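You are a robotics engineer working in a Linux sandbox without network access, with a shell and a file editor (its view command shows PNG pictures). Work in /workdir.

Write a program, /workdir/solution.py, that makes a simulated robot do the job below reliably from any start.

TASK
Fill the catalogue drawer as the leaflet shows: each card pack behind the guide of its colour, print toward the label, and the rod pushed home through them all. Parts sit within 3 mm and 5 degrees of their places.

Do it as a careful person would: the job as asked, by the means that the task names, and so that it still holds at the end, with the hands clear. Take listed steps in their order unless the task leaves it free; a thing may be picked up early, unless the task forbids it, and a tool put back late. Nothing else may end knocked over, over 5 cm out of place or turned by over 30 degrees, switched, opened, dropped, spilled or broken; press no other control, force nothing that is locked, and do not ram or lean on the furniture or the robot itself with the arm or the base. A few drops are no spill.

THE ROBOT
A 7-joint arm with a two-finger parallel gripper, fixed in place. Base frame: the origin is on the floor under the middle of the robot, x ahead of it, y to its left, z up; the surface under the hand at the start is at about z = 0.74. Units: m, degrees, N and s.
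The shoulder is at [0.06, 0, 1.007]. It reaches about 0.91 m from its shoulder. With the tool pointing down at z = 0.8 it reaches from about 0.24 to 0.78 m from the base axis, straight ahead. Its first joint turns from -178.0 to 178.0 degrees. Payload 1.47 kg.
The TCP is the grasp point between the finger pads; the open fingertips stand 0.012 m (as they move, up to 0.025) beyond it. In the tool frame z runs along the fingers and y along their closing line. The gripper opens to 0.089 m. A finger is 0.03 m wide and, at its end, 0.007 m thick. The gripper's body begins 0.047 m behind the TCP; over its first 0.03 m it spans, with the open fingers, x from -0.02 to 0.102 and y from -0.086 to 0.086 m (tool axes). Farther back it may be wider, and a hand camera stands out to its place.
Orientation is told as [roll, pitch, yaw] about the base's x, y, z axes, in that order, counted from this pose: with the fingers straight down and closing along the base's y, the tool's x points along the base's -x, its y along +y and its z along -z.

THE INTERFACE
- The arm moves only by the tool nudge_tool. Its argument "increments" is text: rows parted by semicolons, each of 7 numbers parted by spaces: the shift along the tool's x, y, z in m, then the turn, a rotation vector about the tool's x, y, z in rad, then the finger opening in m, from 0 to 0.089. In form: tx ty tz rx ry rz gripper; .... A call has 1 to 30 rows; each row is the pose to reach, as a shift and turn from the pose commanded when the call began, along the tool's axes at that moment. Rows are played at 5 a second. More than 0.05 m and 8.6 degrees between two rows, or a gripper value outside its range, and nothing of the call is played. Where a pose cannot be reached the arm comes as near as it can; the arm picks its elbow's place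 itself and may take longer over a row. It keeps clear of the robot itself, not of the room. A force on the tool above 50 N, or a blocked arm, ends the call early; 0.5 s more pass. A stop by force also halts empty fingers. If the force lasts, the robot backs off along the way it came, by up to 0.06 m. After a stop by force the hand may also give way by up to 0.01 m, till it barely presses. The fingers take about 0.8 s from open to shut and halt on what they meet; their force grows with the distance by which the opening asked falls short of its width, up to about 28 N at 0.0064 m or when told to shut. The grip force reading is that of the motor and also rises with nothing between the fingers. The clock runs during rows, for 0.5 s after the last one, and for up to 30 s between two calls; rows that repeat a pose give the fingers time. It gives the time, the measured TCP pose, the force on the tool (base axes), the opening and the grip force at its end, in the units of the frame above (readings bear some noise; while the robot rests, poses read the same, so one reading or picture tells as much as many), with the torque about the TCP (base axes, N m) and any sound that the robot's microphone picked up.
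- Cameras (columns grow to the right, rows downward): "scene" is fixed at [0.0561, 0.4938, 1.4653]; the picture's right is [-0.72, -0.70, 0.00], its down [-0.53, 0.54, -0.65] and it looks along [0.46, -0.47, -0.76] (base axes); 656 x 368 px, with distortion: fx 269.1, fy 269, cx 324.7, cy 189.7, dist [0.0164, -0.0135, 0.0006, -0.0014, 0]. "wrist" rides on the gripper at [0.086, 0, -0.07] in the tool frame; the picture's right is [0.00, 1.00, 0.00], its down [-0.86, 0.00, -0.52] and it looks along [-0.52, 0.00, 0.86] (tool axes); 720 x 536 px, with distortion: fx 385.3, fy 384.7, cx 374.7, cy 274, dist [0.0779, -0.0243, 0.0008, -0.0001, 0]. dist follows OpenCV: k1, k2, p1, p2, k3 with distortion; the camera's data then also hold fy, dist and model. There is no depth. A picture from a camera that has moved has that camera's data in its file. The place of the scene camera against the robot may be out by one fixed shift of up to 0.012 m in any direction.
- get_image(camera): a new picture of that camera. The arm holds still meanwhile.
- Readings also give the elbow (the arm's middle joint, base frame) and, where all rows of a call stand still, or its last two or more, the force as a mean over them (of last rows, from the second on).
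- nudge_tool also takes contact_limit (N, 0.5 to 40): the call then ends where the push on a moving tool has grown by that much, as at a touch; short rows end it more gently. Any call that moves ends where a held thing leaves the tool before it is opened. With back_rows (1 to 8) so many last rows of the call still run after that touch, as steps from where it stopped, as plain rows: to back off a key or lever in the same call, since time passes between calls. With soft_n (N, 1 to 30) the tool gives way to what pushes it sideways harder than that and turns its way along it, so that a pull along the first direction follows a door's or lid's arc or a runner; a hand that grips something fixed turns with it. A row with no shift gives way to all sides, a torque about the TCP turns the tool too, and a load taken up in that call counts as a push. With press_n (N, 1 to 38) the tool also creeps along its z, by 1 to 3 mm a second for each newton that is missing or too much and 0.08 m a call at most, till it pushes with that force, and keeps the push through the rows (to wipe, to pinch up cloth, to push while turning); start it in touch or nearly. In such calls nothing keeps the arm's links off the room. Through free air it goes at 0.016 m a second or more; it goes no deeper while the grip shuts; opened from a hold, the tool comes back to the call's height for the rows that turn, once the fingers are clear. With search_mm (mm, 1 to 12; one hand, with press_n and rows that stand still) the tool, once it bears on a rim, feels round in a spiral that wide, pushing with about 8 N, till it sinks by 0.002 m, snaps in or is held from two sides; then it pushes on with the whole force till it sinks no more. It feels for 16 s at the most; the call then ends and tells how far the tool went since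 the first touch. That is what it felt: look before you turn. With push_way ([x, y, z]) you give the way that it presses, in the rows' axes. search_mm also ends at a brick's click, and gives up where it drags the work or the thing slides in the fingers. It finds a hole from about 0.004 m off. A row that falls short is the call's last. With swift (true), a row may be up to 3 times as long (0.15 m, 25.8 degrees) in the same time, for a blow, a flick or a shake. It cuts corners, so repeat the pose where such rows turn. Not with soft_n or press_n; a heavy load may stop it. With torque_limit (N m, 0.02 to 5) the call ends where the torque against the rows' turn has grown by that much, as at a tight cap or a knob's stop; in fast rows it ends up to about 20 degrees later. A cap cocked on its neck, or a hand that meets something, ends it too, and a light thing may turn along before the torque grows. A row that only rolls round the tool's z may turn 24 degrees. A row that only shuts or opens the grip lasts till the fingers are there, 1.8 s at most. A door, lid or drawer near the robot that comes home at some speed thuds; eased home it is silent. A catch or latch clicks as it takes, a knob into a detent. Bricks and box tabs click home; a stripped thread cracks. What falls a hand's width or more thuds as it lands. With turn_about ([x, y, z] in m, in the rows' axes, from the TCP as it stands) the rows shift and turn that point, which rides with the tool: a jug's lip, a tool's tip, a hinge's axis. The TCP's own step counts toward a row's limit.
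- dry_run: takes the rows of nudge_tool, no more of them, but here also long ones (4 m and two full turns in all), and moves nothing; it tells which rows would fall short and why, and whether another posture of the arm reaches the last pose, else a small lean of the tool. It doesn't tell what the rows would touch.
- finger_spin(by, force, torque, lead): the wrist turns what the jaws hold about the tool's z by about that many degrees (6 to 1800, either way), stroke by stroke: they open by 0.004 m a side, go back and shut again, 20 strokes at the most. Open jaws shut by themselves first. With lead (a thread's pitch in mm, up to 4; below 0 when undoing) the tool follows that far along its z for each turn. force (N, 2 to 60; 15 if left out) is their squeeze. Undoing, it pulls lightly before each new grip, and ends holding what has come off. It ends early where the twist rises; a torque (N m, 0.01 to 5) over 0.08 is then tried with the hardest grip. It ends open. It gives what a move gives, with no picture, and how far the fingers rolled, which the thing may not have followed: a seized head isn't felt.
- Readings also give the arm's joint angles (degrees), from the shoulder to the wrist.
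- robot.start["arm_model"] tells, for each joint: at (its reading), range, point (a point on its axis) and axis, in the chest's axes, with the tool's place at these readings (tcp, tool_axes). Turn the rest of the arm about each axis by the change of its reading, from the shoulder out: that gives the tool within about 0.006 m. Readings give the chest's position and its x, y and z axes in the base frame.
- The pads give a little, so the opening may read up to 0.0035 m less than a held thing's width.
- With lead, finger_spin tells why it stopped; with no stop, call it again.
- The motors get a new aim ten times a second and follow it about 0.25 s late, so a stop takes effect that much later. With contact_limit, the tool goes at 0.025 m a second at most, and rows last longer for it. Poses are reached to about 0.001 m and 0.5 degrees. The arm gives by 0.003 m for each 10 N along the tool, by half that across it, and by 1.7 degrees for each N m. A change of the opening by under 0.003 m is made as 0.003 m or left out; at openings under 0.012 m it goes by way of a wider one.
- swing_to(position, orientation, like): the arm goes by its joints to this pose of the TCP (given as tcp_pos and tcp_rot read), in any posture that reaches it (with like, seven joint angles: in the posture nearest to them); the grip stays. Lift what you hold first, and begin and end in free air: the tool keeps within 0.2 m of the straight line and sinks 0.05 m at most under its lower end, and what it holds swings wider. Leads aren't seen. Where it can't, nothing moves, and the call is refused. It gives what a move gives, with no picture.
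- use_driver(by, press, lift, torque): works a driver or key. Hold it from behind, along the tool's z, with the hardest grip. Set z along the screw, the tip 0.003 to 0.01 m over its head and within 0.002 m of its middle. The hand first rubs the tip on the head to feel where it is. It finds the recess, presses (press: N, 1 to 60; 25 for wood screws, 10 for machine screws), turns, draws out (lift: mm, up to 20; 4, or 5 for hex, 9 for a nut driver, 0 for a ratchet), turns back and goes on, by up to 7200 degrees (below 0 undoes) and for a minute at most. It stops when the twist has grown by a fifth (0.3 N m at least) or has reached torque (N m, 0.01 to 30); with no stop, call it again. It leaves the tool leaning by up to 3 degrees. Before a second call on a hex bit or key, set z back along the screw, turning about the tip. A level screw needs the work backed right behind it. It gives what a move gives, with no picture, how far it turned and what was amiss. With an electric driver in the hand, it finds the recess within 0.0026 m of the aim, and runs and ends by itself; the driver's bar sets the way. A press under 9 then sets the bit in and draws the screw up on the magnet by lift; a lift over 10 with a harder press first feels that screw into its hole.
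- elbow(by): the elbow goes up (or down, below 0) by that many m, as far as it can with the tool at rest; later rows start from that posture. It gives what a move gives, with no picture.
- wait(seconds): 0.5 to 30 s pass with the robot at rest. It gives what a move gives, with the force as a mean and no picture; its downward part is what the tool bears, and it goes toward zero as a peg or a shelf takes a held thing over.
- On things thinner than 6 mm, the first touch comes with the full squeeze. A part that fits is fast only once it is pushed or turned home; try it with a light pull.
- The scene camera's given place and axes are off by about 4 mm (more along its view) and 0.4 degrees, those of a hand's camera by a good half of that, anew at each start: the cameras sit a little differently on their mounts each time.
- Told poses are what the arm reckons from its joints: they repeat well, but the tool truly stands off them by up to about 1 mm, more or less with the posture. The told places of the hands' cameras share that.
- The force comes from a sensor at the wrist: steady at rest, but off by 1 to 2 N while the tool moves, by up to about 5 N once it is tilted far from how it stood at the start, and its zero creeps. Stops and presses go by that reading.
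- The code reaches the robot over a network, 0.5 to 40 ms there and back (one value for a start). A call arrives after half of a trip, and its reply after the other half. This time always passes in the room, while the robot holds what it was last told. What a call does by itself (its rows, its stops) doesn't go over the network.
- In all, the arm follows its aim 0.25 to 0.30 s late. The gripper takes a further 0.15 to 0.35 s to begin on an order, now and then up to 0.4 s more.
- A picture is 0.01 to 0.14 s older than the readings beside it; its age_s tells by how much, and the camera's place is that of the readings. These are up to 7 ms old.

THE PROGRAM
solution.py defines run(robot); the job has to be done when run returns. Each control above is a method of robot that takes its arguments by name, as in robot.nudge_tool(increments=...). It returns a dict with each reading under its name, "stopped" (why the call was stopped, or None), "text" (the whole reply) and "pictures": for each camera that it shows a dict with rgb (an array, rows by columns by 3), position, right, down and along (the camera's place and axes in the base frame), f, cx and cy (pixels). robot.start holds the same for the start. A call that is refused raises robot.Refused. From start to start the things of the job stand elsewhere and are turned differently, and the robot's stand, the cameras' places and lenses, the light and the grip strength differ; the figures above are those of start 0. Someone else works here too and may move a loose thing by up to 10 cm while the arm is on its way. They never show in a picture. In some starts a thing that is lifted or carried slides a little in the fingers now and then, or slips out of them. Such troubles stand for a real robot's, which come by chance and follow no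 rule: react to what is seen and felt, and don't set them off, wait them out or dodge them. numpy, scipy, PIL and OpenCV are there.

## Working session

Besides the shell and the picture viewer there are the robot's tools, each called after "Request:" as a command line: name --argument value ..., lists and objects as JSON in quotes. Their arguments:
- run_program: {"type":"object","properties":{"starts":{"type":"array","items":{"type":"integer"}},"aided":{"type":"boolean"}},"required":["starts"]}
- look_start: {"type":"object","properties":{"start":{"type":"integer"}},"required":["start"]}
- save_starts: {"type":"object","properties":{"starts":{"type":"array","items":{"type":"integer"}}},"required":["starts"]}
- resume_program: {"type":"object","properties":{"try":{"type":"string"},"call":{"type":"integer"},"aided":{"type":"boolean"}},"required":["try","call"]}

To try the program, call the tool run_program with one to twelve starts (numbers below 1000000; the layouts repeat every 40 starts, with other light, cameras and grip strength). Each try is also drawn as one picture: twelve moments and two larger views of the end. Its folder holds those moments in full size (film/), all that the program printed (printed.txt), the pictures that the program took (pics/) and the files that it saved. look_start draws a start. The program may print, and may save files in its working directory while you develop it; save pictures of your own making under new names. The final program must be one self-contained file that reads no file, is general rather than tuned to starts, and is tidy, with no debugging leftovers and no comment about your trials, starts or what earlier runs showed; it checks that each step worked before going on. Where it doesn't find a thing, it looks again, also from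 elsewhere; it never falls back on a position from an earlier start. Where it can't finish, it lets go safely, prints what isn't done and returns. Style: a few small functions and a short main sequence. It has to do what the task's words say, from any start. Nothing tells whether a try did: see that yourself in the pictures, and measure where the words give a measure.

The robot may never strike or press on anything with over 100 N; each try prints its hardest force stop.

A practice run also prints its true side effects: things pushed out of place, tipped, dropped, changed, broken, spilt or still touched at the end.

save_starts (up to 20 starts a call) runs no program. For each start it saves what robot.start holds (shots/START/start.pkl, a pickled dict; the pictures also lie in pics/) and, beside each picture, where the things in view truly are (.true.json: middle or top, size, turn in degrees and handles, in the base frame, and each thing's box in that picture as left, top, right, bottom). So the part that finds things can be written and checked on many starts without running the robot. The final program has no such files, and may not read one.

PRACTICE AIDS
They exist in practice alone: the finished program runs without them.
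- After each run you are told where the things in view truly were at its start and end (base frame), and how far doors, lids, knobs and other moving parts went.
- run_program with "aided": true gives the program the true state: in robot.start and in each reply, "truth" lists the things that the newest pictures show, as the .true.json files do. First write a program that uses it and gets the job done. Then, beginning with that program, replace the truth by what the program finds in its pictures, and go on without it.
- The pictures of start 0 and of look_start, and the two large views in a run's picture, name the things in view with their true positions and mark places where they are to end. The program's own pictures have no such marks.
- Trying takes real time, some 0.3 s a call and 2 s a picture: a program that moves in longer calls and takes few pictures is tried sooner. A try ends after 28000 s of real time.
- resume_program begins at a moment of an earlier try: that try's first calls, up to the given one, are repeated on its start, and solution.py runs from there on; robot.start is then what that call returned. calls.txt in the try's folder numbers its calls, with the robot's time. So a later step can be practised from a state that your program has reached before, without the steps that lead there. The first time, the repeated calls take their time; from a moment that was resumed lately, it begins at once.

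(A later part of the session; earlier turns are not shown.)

```bash
cd /workdir && ls && wc -l src/*.py && cat src/a_core.py src/b_find.py
```

```text
pics
runs
shots
solution.py
src
start0
tmp
  256 src/a_core.py
  135 src/b_find.py
   12 src/build.py
  140 src/c_arm.py
  127 src/d_job.py
  252 src/e_parts.py
  137 src/f_rod.py
   69 src/g_room.py
   20 src/m_main.py
 1148 total
import itertools

import cv2
import numpy as np
from scipy import fft
from scipy.optimize import linear_sum_assignment
from scipy.spatial.transform import Rotation

# Lengths are in mm and angles in degrees. A box is (x0, x1, y0, y1, z0, z1) in its thing's frame.
TABLE = 740.0
DRAWER = [(-144.5, -134, -73.5, 73.5, 0, 66), (-134, 108, 67.5, 73.5, 0, 66), (-134, 108, -73.5, -67.5, 0, 66),
          (108, 126, -78, 78, 0, 94), (-134, 108, -67.5, 67.5, 0, 14)]
RIBS_AND_PULL = [(-134, 108, 63.5, 67.5, 14, 64), (-134, 108, -67.5, -63.5, 14, 64), (126, 145, -3, 3, 43, 58)]
CONTENTS = [(-134, 108, -67, 67, 14, 108)]
SLOTS = -90 + 32 * np.arange(7)
PACK = [(-12, 12, -62.5, 62.5, 0, 75)]
FOLLOWER = [(-7, 7, -62.5, 62.5, 0, 78)]
GUIDE = [(-1, 1, -67, 67, 0, 75)]
PACK_STAND = [(-108, 108, -72, 72, 0, 18)]
GUIDE_STAND = [(-126, 126, -75.5, 75.5, 0, 26)]
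ROD = [(-272, 0, -2.4, 2.4, -0.3, 0.3), (0, 20, -9, 9, -0.3, 0.3)]
REST = [(-228, -9, -20, 20, 0, 6), (-228, -216, -20, 20, 6, 29), (-21, -9, -20, 20, 6, 29)]
LEAFLET = [(-210, 210, 12 * i, 170, 20 * i, 20 * i + 27) for i in range(13)]

# The leaflet's order, from the back of the drawer to its label, with the place of each guide's tab.
TABS = {'white': -42, 'purple': 42, 'orange': 0, 'blue': -42, 'yellow': 42, 'green': 0, 'red': -42}
# Hue, saturation and value of each part.
PACKS = {'white pack': (35, 0.06, 0.9), 'purple pack': (280, 0.29, 0.7), 'orange pack': (30, 0.58, 0.9),
         'blue pack': (218, 0.33, 0.77), 'yellow pack': (51, 0.52, 0.9), 'green pack': (112, 0.29, 0.7),
         'red pack': (7, 0.56, 0.8), 'follower': (16, 0.53, 0.44)}
GUIDES = {'white guide': (25, 0.2, 0.58), 'purple guide': (271, 0.5, 0.34), 'orange guide': (22, 0.79, 0.58),
          'blue guide': (225, 0.56, 0.39), 'yellow guide': (45, 0.82, 0.68), 'green guide': (118, 0.48, 0.27),
          'red guide': (5, 0.65, 0.46)}
ON_TABLE = (5, 5, 0, 0, 0, 3)
CARRY = 185
CAMERA = (86, 0, -70, -31.1, 0, 90)
CELL = 4.0
GRID = np.stack(np.meshgrid(np.arange(-300, 1140, CELL), np.arange(-960, 960, CELL)), -1)


# ---------------------------------------------------------------- geometry

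def pose(x=0.0, y=0.0, z=0.0, roll=0.0, pitch=0.0, yaw=0.0):
    matrix = np.eye(4)
    matrix[:3, :3] = Rotation.from_euler('xyz', [roll, pitch, yaw], degrees=True).as_matrix()
    matrix[:3, 3] = x, y, z
    return matrix


def inv(matrix):
    return np.linalg.inv(matrix)


def apply(matrix, points):
    return np.asarray(points, float) @ matrix[:3, :3].T + matrix[:3, 3]


def yaw_of(matrix):
    return np.degrees(np.arctan2(matrix[1, 0], matrix[0, 0]))


def wrap(angle):
    return (angle + 180) % 360 - 180


def azimuth(matrix):
    return np.degrees(np.arctan2(matrix[1, 3], matrix[0, 3]))


def apart(first, second):
    return np.linalg.norm((first - second)[:3, 3])


def lattice(xs, ys, zs):
    return np.stack(np.meshgrid(xs, ys, zs, indexing='ij'), -1).astype(float)


def cloud(xs, ys, zs):
    return lattice(xs, ys, zs).reshape(-1, 3)


def inside(boxes, points, margin=0.0):
    boxes, points = np.asarray(boxes, float), points[..., None, :]
    return ((points > boxes[:, ::2] - margin) & (points < boxes[:, 1::2] + margin)).all(-1).any(-1)


def hidden(boxes, points, eye):
    """Tells which of the points the boxes hide from the eye."""
    boxes = np.asarray(boxes, float)
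    ray = (points - eye)[:, None] + 1e-9
    low, high = (boxes[:, ::2] + 0.05 - eye) / ray, (boxes[:, 1::2] - 0.05 - eye) / ray
    enter, leave = np.minimum(low, high).max(-1), np.maximum(low, high).min(-1)
    return ((enter < leave) & (enter < 1) & (leave > 0)).any(-1)


def outline(boxes, step=3.0):
    """Points along the outer edges of a body made of boxes, and the direction of the edge at each."""
    points, directions = [], []
    for box in np.reshape(boxes, (-1, 3, 2)).astype(float):
        for a, b, c in ((0, 1, 2), (1, 2, 0), (2, 0, 1)):
            count = max(int((box[a, 1] - box[a, 0]) / step), 1)
            edge = np.zeros((2, 2, count, 3))
            edge[..., a] = np.linspace(*box[a], 2 * count + 1)[1::2]
            edge[..., b], edge[..., c] = box[b][:, None, None], box[c][:, None]
            edge, axes = edge.reshape(-1, 3), np.eye(3)
            filled = sum(inside(boxes, edge + 0.2 * (i * axes[b] + j * axes[c])) for i in (-1, 1) for j in (-1, 1))
            points.append(edge[filled == 1])
            directions.append(np.tile(axes[a], (len(points[-1]), 1)))
    return np.vstack(points), np.vstack(directions)


class Thing:
    """A rigid thing: its boxes, and its pose on the table or on the thing that carries it."""

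    def __init__(self, name, boxes, place, carrier=None, faint=()):
        self.name, self.boxes, self.place, self.carrier, self.faint = name, boxes, place, carrier, faint

    @property
    def solid(self):
        return [*self.boxes, *self.faint]

    @property
    def pose(self):
        return self.place if self.carrier is None else self.carrier.pose @ self.place

    def move_to(self, target):
        self.place = target if self.carrier is None else inv(self.carrier.pose) @ target

    def hand_over(self, carrier):
        where, self.carrier = self.pose, carrier
        self.move_to(where)

    def load(self, things):
        return [thing for thing in things if thing.carrier is self]

    def meets(self, points, margin):
        return inside(self.solid, apply(inv(self.pose), points), margin).any()

    def edges(self, things):
        """The outline of the thing and of what it carries."""
        pieces = [(np.eye(4), *outline(self.boxes))] + [(t.place, *outline(t.boxes)) for t in self.load(things)]
        return (np.vstack([apply(place, points) for place, points, _ in pieces]),
                np.vstack([directions @ place[:3, :3].T for place, _, directions in pieces]))


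# ---------------------------------------------------------------- vision

class View:
    """A picture of the wrist camera. The mount is the camera's error on the hand, shared by all views."""

    def __init__(self, picture, mount, opening=89.0):
        self.rgb = cv2.GaussianBlur(np.sqrt(picture['rgb'].astype(np.float32) / 255), (0, 0), 0.8)
        self.told = np.eye(4)
        self.told[:3] = np.column_stack([picture['right'], picture['down'], picture['along'],
                                         1000 * np.array(picture['position'])])
        self.lens, self.mount = picture, mount
        self.free = np.zeros(self.rgb.shape[:2], np.uint8)
        self.free[4:-4, 4:-4] = 1
        for side in (-1, 1):
            inner, outer = side * (opening / 2 - 3), side * (opening / 2 + 14)
            corners = [(x, y, z) for x in (-18, 18) for y, z in
                       ((inner, 28 - 0.0018 * opening ** 2), (outer, 28 - 0.0018 * opening ** 2),
                        (inner, -35), (outer + side * 22, -35))]
            pixels = self.pixels(apply(inv(pose(*CAMERA)), corners))
            cv2.fillConvexPoly(self.free, cv2.convexHull(pixels.astype(np.int32)), 0)

    @property
    def pose(self):
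        return self.told @ pose(*self.mount)

    def pixels(self, local):
        k1, k2, p1, p2, _ = self.lens['dist']
        x, y = (np.clip(local[..., i] / np.maximum(local[..., 2], 1), -1.5, 1.5) for i in (0, 1))
        r = x * x + y * y
        radial = 1 + k1 * r + k2 * r * r
        return np.stack([(x * radial + 2 * p1 * x * y + p2 * (r + 2 * x * x)) * self.lens['f'] + self.lens['cx'],
                         (y * radial + 2 * p2 * x * y + p1 * (r + 2 * y * y)) * self.lens['fy'] + self.lens['cy']], -1)

    def project(self, points):
        return self.pixels(apply(inv(self.pose), points))

    def sample(self, pixels, image=None):
        image = self.rgb if image is None else image
        grid = np.float32(pixels if pixels.ndim == 3 else pixels[None])
        values = cv2.remap(image, grid[..., 0], grid[..., 1], cv2.INTER_LINEAR)
        return values if pixels.ndim == 3 else values[0]

    def sees(self, points, things):
        seen = self.sample(self.project(points), self.free) > 0
        for thing in things:
            back = inv(thing.pose)
            seen[seen] = ~hidden(thing.solid, apply(back, points[seen]), apply(back, self.pose[:3, 3]))
        return seen


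def match_edges(view, points, directions, reach):
    """For points on expected edges: the pixel of the nearby edge in the picture, the normal, and its strength."""
    pixels = view.project(points)
    along = view.project(points + directions) - pixels
    along /= np.linalg.norm(along, axis=1, keepdims=True) + 1e-9
    normal = along[:, ::-1] * [1, -1]
    offsets = np.arange(-reach - 1, reach + 1.1, 0.5)
    line = pixels[:, None] + offsets[:, None] * normal[:, None]
    profile = sum(view.sample(line + shift * along[:, None]) for shift in (-2, -1, 0, 1, 2)) / 5
    slope = np.linalg.norm(profile[:, 2:] - profile[:, :-2], axis=2)
    before, middle, after = slope[:, :-2], slope[:, 1:-1], slope[:, 2:]
    peaks = np.where((middle >= before) & (middle > after), middle, 0)
    best = np.arange(len(points)), np.argmax(np.sqrt(peaks) / (1 + (offsets[2:-2] / reach) ** 2), axis=1)
    between = 0.25 * (before - after)[best] / np.minimum((before - 2 * middle + after)[best], -1e-6)
    found = pixels + (offsets[2:-2][best[1]] + np.clip(between, -0.25, 0.25))[:, None] * normal
    return found, normal, peaks[best]


def fit(thing, views, things, freedom, reaches=(6, 4, 3, 2, 2), calibrate=False):
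    """Moves a thing, with what it carries, until its edges lie on those in the views.

    freedom is how far each of its six coordinates may be off. Returns the share of edges that were found."""
    start, mount = thing.pose, views[0].mount
    points, directions = thing.edges(things)
    spread = np.r_[freedom, np.array([3, 3, 3, 0.3, 0.3, 0.3]) * calibrate]
    free, state, mount_before = np.flatnonzero(spread), np.zeros(12), mount.copy()

    def errors(values):
        frame, camera = start @ pose(*values[:6]), pose(*(mount_before + values[6:]))
        return np.concatenate([((view.pixels(apply(inv(view.told @ camera) @ frame, p)) - found) * normal).sum(1)
                               for view, p, found, normal, _ in matches])

    for reach in reaches:
        matches, lengthwise, frame = [], [], thing.pose
        for view in views:
            seen = view.sees(apply(frame, points), things)
            if seen.any():
                matches.append((view, points[seen], *match_edges(
                    view, apply(frame, points[seen]), directions[seen] @ frame[:3, :3].T, reach)))
                lengthwise.append(np.abs(directions[seen, 0]) > 0.5)
        if sum(len(match[1]) for match in matches) < 20:
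            return 0.0
        strength = np.concatenate([match[4] for match in matches])
        for _ in range(3):
            error = errors(state)
            jacobian = np.column_stack([(errors(state + 0.01 * np.eye(12)[i]) - error) / 0.01 for i in free])
            weight = 0.2 * np.minimum(strength / 0.04, 1) ** 2 / (1 + (error / (0.3 * reach)) ** 2) ** 2
            state[free] -= np.linalg.solve(jacobian.T @ (weight[:, None] * jacobian) + np.diag(spread[free] ** -2.0),
                                           jacobian.T @ (weight * error) + state[free] / spread[free] ** 2)
        thing.move_to(start @ pose(*state[:6]))
        mount[:] = mount_before + state[6:]
    good, lengthwise = (np.abs(errors(state)) < 1.2) & (strength > 0.012), np.concatenate(lengthwise)
    return min((good[group].sum() + 10 * good.mean()) / (group.sum() + 10) for group in (lengthwise, ~lengthwise))
np.set_printoptions(precision=1, suppress=True, linewidth=200)  # dbg
LOG = []  # dbg
def log(*a): print(*a, file=open('log.txt', 'a' if LOG else 'w')); LOG.append(0)  # dbg
SNAPS = []  # dbg
def snap(tag, arm, desk):  # dbg
    import pickle  # dbg
    SNAPS.append((tag, arm.count, arm.mount.copy(), arm.pose, arm.aim, arm.width, [(t.name, t.boxes, t.pose, 'hand' if t.carrier is arm else t.carrier and desk.things.index(t.carrier), t.faint) for t in desk.things]))  # dbg
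    pickle.dump(SNAPS, open('snaps.pkl', 'wb'))  # dbg
from a_core import *


def hsv(rgb):
    return cv2.cvtColor(np.float32(rgb ** 2).reshape(-1, 1, 3), cv2.COLOR_RGB2HSV).reshape(rgb.shape)


def edge_field(view, pixels):
    """The strength and direction of edges, as complex numbers with twice the angle of the edge's normal."""
    image = view.sample(pixels, cv2.GaussianBlur(view.rgb, (0, 0), 1))
    slope = (cv2.Sobel(image, -1, 1, 0) + 1j * cv2.Sobel(image, -1, 0, 1)) / 8
    field = (slope ** 2).sum(-1)
    return field / (np.abs(field) + 0.025 ** 2)


def whiteness(view, pixels):
    darkest = view.rgb.min(2)
    return np.clip(5 * (view.sample(pixels, darkest) / np.median(darkest) - 1.1), 0, 1)


def top_view(views, height, feature):
    """A feature of the pictures, laid on the level plane at a height and averaged over the views."""
    total, count = 0, 0.5
    points = np.dstack([GRID, np.full(GRID.shape[:2], TABLE + height)])
    for view in views:
        pixels = view.project(points)
        seen = cv2.erode(view.sample(pixels, view.free), np.ones((3, 3)))
        total, count = total + seen * feature(view, pixels), count + seen
    return total / count


def best_place(layers, allowed, yaws=range(0, 360, 3)):
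    """The pose on the table at which the layers, each (map, points, weights, order of the angle), agree best."""
    best, place = -np.inf, None
    spectra = [fft.fft2(np.complex64(layer[0])) for layer in layers]
    for yaw in yaws:
        product = 0
        for spectrum, (_, points, weights, order) in zip(spectra, layers):
            kernel = np.zeros(allowed.shape, np.complex64)
            columns, rows = np.rint(apply(pose(yaw=yaw), points)[:, :2] / CELL).astype(int).T
            np.add.at(kernel, (rows, columns), weights * np.exp(1j * order * np.radians(yaw)))
            product = product + spectrum * fft.fft2(kernel).conj()
        score = np.where(allowed, fft.ifft2(product).real, -np.inf)
        peak = np.unravel_index(np.argmax(score), score.shape)
        if score[peak] > best:
            best, place = score[peak], pose(*GRID[peak], TABLE, yaw=yaw)
    return place


def search(thing, views, things, *where):
    """Finds a thing, with what it carries, by its level edges."""
    points, directions = thing.edges(things)
    heights = np.where(np.abs(directions[:, 2]) < 0.5, 4 * np.round(points[:, 2] / 4), 0)
    levels = [heights == h for h in np.unique(heights) if h > 7 and np.sum(heights == h) > 40]
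    weights = -(directions[:, 0] + 1j * directions[:, 1]) ** 2 / np.sum(levels)
    layers = [(top_view(views, points[on, 2].mean(), edge_field), points[on], weights[on], 2) for on in levels]
    thing.move_to(best_place(layers, *where))
    return fit(thing, views, things, ON_TABLE, reaches=(8, 6, 4, 3, 2))


def near(place, radius):
    return np.linalg.norm(GRID - place[:2, 3], axis=2) < radius


def find_leaflet(views, allowed):
    points = cloud(range(-228, 229, 4), range(-16, 32, 4), 0)
    paper = (np.abs(points[:, 0]) < 210) & (points[:, 1] >= 0)
    weights = np.where(paper, 1 / paper.sum(), -1 / (~paper).sum())
    return best_place([(top_view(views, 10, whiteness), points, weights, 0)], allowed)


def colour_errors(part, views, things, palette):
    """How far the colour of a part is from each colour of the palette."""
    box = part.boxes[0]
    across, heights = ((-1.2, 1.2), (64, 68, 72)) if box[1] < 2 else ((-3, 0, 3), box[5] + 0.1)
    points = apply(part.pose, cloud(across, range(-56, 57, 8), heights))
    samples = [view.sample(view.project(points))[view.sees(points, things)] for view in views]
    if sum(map(len, samples)) < 10:
        return np.ones(len(palette))
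    hue, saturation, value = np.vstack([hsv(np.median(np.vstack(samples), axis=0)), *palette.values()]).T
    chroma = np.sqrt(saturation) * np.exp(1j * np.radians(hue)) * np.minimum(saturation / 0.2, 1)
    return np.hypot(np.abs(chroma[1:] - chroma[0]), 0.4 * (value[1:] - value[0]))


def print_contrast(pack, side, views, things):
    """How strongly a title stands out on one face of a pack, in each view that shows the face well."""
    patch = lattice(12.2 * side, side * np.arange(-54, -10), np.arange(53, 74))[0]
    points, contrasts = apply(pack.pose, patch), []
    for view in views:
        eye = apply(inv(pack.pose), view.pose[:3, 3]) - (0, 0, 60)
        if side * eye[0] > 0.3 * np.linalg.norm(eye) and view.sees(points.reshape(-1, 3), things).all():
            face = view.sample(view.project(points)).mean(2)
            ink = (face[:, :4].max(1) + face[:, -4:].max(1)) / 2 - face[:, 6:-6].mean(1)
            contrasts.append(ink.mean() / face.mean())
    return contrasts


def name_parts(parts, views, things, palette):
    """Gives each part the name and shape that go with its colour. Returns the worst colour error."""
    errors = np.array([colour_errors(part, views, things, palette) for part in parts])
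    rows, columns = linear_sum_assignment(errors)
    for part, column in zip(parts, columns):
        part.name = list(palette)[column]
        if part.name == 'follower':
            part.boxes = FOLLOWER
    return errors[rows, columns].max()


def turn_round(parts):
    for part in parts:
        part.place = part.place @ pose(yaw=180)


def face_packs(stand, views, things):
    """Turns the parts of a pack stand so that their x axes point out of the printed faces."""
    packs = [part for part in stand.load(things) if part.name != 'follower']
    front, back = (np.median([c for pack in packs for c in print_contrast(pack, side, views, things)] or [0.02])
                   for side in (1, -1))
    log('print', round(front, 3), round(back, 3))  # dbg
    if back > front:
        turn_round(stand.load(things))


def face_guides(stand, views, things):
    """Adds the tabs, and turns the guides so that their tabs are on the sides that the leaflet shows."""
    scores = []
    for guide in stand.load(things):
        middle = TABS[guide.name.split()[0]]
        rim = [(-1, 1, middle - 22.5, middle + 22.5, 93.5, 94)]
        scores.append([fit(Thing('tab', rim, guide.pose @ pose(yaw=turn)), views, [], (1, 0, 0, 0, 0, 0), (3, 2))
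                       for turn in (0, 180)])
        guide.boxes = GUIDE + [(*rim[0][:4], 75, 94)]
    log('tabs', np.round(np.diff(scores)[:, 0], 2).tolist())  # dbg
    if np.diff(scores).sum() > 0:
        turn_round(stand.load(things))
```

```bash
cd /workdir && cat src/c_arm.py src/d_job.py
```

```text
from b_find import *


# ---------------------------------------------------------------- the arm

class Failed(Exception):
    """A step that didn't work."""


class Dropped(Failed):
    """What the fingers held has left them."""


def fingertips(x, y, z, heading, lean):
    """The tool's pose with the fingertips at a point, the camera toward the heading, and the fingers leaning that way."""
    return pose(x, y, z, 0, 180 + lean, 180 + heading) @ pose(z=-25)


def heading_of(tool):
    """The tool's heading, counted so that the last joint stays within its range."""
    return azimuth(tool) + wrap(np.degrees(np.arctan2(tool[0, 1], -tool[1, 1])) - azimuth(tool))


def between(start, end, step):
    """Poses along the straight way from one pose of the tool to another."""
    first, last = heading_of(start), heading_of(end)
    rest = [Rotation.from_matrix((pose(yaw=-h) @ p)[:3, :3]) for h, p in ((first, start), (last, end))]
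    turn, shift = (rest[1] * rest[0].inv()).as_rotvec(), (end - start)[:3, 3]
    count = int(max(np.linalg.norm(shift) / step, (abs(last - first) + np.degrees(np.linalg.norm(turn))) / 8)) + 1
    path = []
    for share in np.arange(1, count + 1) / count:
        path.append(pose(*start[:3, 3] + share * shift, yaw=first + share * (last - first)))
        path[-1][:3, :3] = path[-1][:3, :3] @ (Rotation.from_rotvec(share * turn) * rest[0]).as_matrix()
    return path


def raised(tool, height):
    """The same pose, lifted until the fingertips are at least that high over the table."""
    return pose(z=max(TABLE + height - apply(tool, (0, 0, 25))[2], 0)) @ tool


class Arm:
    def __init__(self, robot):
        self.robot, self.state, self.mount = robot, robot.start, np.zeros(6)
        self.aim, self.opening, self.held = self.pose, 89.0, 0.0
        self.model = {key: np.array(value, float) for key, value in robot.start['arm_model'].items()}

    @property
    def pose(self):
        return pose(*1000 * np.array(self.state['tcp_pos']), *self.state['tcp_rot']) @ pose(pitch=180)

    @property
    def width(self):
        return 1000 * self.state['width']

    def forward(self, angles):
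        """The tool's place and axes at these joint angles, and a point and the axis of each joint."""
        turns = Rotation.from_rotvec(self.model['axis'] * (angles - self.model['at'])[:, None], degrees=True)
        turn, shift, points, axes = np.eye(3), np.array(self.state['chest position']), [], []
        for joint, point, axis in zip(turns.as_matrix(), self.model['point'], self.model['axis']):
            points.append(turn @ point + shift)
            axes.append(turn @ axis)
            turn, shift = turn @ joint, shift + turn @ (point - joint @ point)
        return turn @ self.model['tcp'] + shift, turn @ self.model['tool_axes'].T, np.array(points), np.array(axes)

    def posture(self, tool):
        """Joint angles for a pose of the tool, with the elbow up and a little reach to spare; None if there are none."""
        goal = apply(pose(yaw=azimuth(tool)), (8, 0, 0)) + tool[:3, 3]
        angles = np.array([azimuth(tool), 10, 0, 110, 0, 70, azimuth(tool) - heading_of(tool)])
        for _ in range(30):
            place, turn, points, axes = self.forward(angles)
            error = np.r_[goal / 1000 - place, 0.3 * Rotation.from_matrix(tool[:3, :3] @ turn.T).as_rotvec()]
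            if np.linalg.norm(error) < 0.001:
                return angles
            jacobian = np.vstack([np.cross(axes, place - points).T, 0.3 * axes.T]) * (1, 1, 0, 1, 1, 1, 1)
            change = np.degrees(jacobian.T @ np.linalg.solve(jacobian @ jacobian.T + 1e-4 * np.eye(6), error))
            angles = np.clip(angles + change * min(1, 25 / np.abs(change).max()), *(self.model['range'] + (7, -7)).T)
        return None

    def reaches(self, *tools):
        return all(self.posture(tool) is not None for tool in tools)

    def play(self, path, **options):
        """Follows a list of poses. Returns False if the arm was stopped or fell short."""
        for first in range(0, len(path), 30):
            steps = [inv(self.aim) @ tool for tool in path[first:first + 30]]
            rows = [(*step[:3, 3] / 1000, *Rotation.from_matrix(step[:3, :3]).as_rotvec(), self.opening / 1000)
                    for step in steps]
            self.state = self.robot.nudge_tool(
                increments=';'.join(' '.join(f'{value:.6f}' for value in row) for row in rows), **options)
            self.aim = self.aim @ steps[-1]
            if self.opening == 0 and self.width < self.held / 2:
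                log('DROPPED', self.state['stopped'], self.pose[:3, 3], self.state['time_s'], self.state['text'].splitlines()[-2][:80])  # dbg
                self.aim, self.held = self.pose, 0.0
                raise Dropped('a part slipped out of the fingers')
            if self.state['stopped'] or apart(self.aim, self.pose) > 8:
                log('  stop', str(self.state['stopped'])[:70], (self.aim - self.pose)[:3, 3], self.state['force'])  # dbg
                self.aim = self.pose
                return False
        return True

    def move(self, *goals, step=40, **options):
        legs = zip((self.aim,) + goals, goals)
        return self.play([tool for start, end in legs for tool in between(start, end, step)], **options)

    def travel(self, goal, height=CARRY):
        """Goes to a pose in free air by way of a safe height, and brings the elbow up again if it has strayed."""
        above = raised(goal, height)
        arrived = self.move(raised(self.aim, height), above)
        like = self.posture(above)
        if like is not None and (not arrived or abs(self.state['joint angles'][2]) > 20):
            angles = Rotation.from_matrix((above @ pose(pitch=180))[:3, :3]).as_euler('xyz', degrees=True)
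            self.state = self.robot.swing_to(position=(above[:3, 3] / 1000).tolist(), orientation=angles.tolist(),
                                             like=like.tolist())
            self.aim = above
        if not self.move(goal):
            raise Failed('the arm could not get there')
        drift = (self.pose - self.aim)[:3, 3]
        if np.linalg.norm(drift) > 1.2:
            self.aim = pose(*0.7 * drift) @ self.aim

    def grip(self, opening):
        self.opening, self.held = opening, 0.0
        self.play([self.aim] * 3)
        self.held = self.width if opening == 0 and self.width > 1 else 0.0

    def picture(self):
        self.count = getattr(self, 'count', 0) + 1  # dbg
        return View(self.robot.get_image(camera='wrist')['pictures']['wrist'], self.mount, self.width)

    def look(self, point, heading=None, distance=330):
        """Takes a picture of a point from above."""
        heading = azimuth(pose(*point)) if heading is None else heading
        for lean in (28, 20, 10, 0, 40, 50):
            camera = pose(*point, 0, 180 + lean, 180 + heading) @ pose(0, 0, 0, *CAMERA[3:]) @ pose(z=-distance)
            if self.reaches(camera @ inv(pose(*CAMERA))):
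                self.opening = 0 if self.held else 89.0
                self.travel(camera @ inv(pose(*CAMERA)))
                return [self.picture()]
        return []
from c_arm import *

# Points on the hand, without the fingers, in the tool's frame.
HAND = np.vstack([cloud((-20, -7, 7, 20), np.linspace(-70, 70, 15), (-47, -77)),
                  cloud(np.linspace(20, 104, 7), np.linspace(-45, 45, 10), (-47, -90)),
                  cloud((-48, 48), (-48, 0, 48), (-110, -150, -200))])
# Places along a finger, with its thickness there.
FINGER = {25: 7, 16: 7, 7: 14, -5: 14, -18: 14, -28: 17.5, -37: 24.5}


def clear(tool, opening, things, but=None):
    """Tells whether the hand is clear of the things at this pose."""
    fingers = [cloud((-15, 0, 15), side * (opening / 2 + np.arange(0, thickness + 1, 3.5)), z)
               for side in (-1, 1) for z, thickness in FINGER.items()]
    body, fingers = apply(tool, HAND), apply(tool, np.vstack(fingers))
    return body[:, 2].min() > TABLE + 10 and \
        not any(thing.meets(body, 5) or thing is not but and thing.meets(fingers, 1.5) for thing in things)


# ---------------------------------------------------------------- finding things

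class Desk:
    """What is known about the things on the table."""

    def __init__(self):
        self.drawer = Thing('drawer', DRAWER, pose(), faint=RIBS_AND_PULL)
        self.rest = Thing('rod rest', REST, pose())
        self.rod = Thing('rod', ROD, pose(z=32), self.rest)
        self.leaflet = Thing('leaflet', LEAFLET, pose())
        self.stands, self.things = [], [self.drawer, self.rest, self.rod]
        for name, base, part, count, pitch in [('guide stand', GUIDE_STAND, GUIDE, 7, 36)] + \
                2 * [('pack stand', PACK_STAND, PACK, 4, 56)]:
            stand = Thing(name, base, pose())
            self.stands.append(stand)
            self.things += [stand] + [Thing('part', part, pose(pitch * (slot - (count - 1) / 2), 0, 6), stand)
                                      for slot in range(count)]

    def part(self, name):
        return next(thing for thing in self.things if thing.name == name)


def sweep(arm, azimuths, radius):
    if azimuth(arm.pose) > np.mean(azimuths):
        azimuths = azimuths[::-1]
    return [view for angle in azimuths
            for view in arm.look(apply(pose(yaw=angle), (radius, 0, TABLE)), distance=520)]


def close_views(arm, thing):
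    """Pictures of a thing from both its ends, and for the drawer with the hand turned both ways."""
    if thing.name == 'rod rest':
        return arm.look(apply(thing.pose, (-120, 0, 30)))
    views = []
    for side in (-1, 1):
        point = apply(thing.pose, (side * {'pack stand': 110, 'guide stand': 70}.get(thing.name, 0), 0, 60))
        views += arm.look(point, azimuth(thing.pose) + side * 65 * (thing.name == 'drawer'), distance=300)
    return views


def survey(arm, views):
    """Finds everything in the views and in closer ones. Returns None if something isn't found."""
    desk, free = Desk(), np.ones(GRID.shape[:2], bool)
    for thing in [desk.drawer, *desk.stands, desk.rest]:
        family = [thing] + thing.load(desk.things)
        search(thing, views, family, free & near(desk.drawer.pose, 450) if thing is desk.rest else free)
        close = close_views(arm, thing)
        views += close
        search(thing, views, family, free & near(thing.pose, 150 if thing is not desk.rest else 300))
        fit(thing, views, family, ON_TABLE, reaches=(8, 6, 4, 3, 2, 2), calibrate=thing is desk.drawer)
        quality = fit(thing, close, family, ON_TABLE) if close else 0
        log(thing.name, round(quality, 2), thing.pose[:2, 3], round(yaw_of(thing.pose), 1), arm.mount)  # dbg
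        if quality < 0.4:
            return None
        free &= ~near(thing.pose, 100)
    guide_stand, *pack_stands = desk.stands
    worst = max(name_parts(guide_stand.load(desk.things), views, desk.things, GUIDES),
                name_parts([p for stand in pack_stands for p in stand.load(desk.things)], views, desk.things, PACKS))
    log('colours', worst, [t.name for t in desk.things if t.carrier])  # dbg
    if worst > 0.35:
        return None
    face_guides(guide_stand, views, desk.things)
    for stand in pack_stands:
        face_packs(stand, views, desk.things)
    desk.leaflet.move_to(find_leaflet(views, near(desk.drawer.pose, 380)))
    log('leaflet', desk.leaflet.pose[:2, 3], yaw_of(desk.leaflet.pose))  # dbg
    desk.things.append(desk.leaflet)
    return desk


def find_everything(arm):
    views = [arm.picture()]
    arm.travel(fingertips(*arm.pose[:2, 3], TABLE + 330, azimuth(arm.pose), 0), height=330)
    arm.robot.elbow(by=0.2)
    for azimuths, radius in (((-50, -25, 0, 25, 50), 600), ((-85, -62, -37, -12, 12, 37, 62, 85), 680),
                             ((-75, -50, -25, 0, 25, 50, 75), 520)):
        views += sweep(arm, azimuths, radius)
        desk = survey(arm, views)
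        if desk:
            return desk
        views = []
    raise Failed('the things of the job were not found')


def stands_still(arm, desk, thing, view):
    """Fits a thing on the table to a new picture. If it has been moved, finds it anew and returns False."""
    before = thing.pose
    quality = fit(thing, [view], desk.things, ON_TABLE)
    log('  ', thing.name, round(quality, 2), (inv(before) @ thing.pose)[:2, 3], round(yaw_of(inv(before) @ thing.pose), 1))  # dbg
    if quality > 0.42 and apart(before, thing.pose) < 5:
        return True
    thing.move_to(before)
    find_again(arm, desk, thing)
    return apart(before, thing.pose) < 2 and abs(yaw_of(inv(before) @ thing.pose)) < 1


def find_again(arm, desk, thing):
    """Looks for a thing round the place where it stood, if need be from several sides."""
    before, views = thing.pose, []
    for x, y in ((0, 0), (-90, -60), (90, -60), (0, 90)):
        views += arm.look(apply(before, (x, y, 60)), distance=360)
        quality = search(thing, views, desk.things, near(before, 150), yaw_of(before) + np.arange(-60, 61, 3)) \
            if views else 0
        log('AGAIN', thing.name, round(quality, 2), (inv(before) @ thing.pose)[:2, 3], round(yaw_of(inv(before) @ thing.pose), 1))  # dbg
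        snap('again', arm, desk)  # dbg
        if quality > 0.42:
            return
    raise Failed(f'the {thing.name} was not found again')
```

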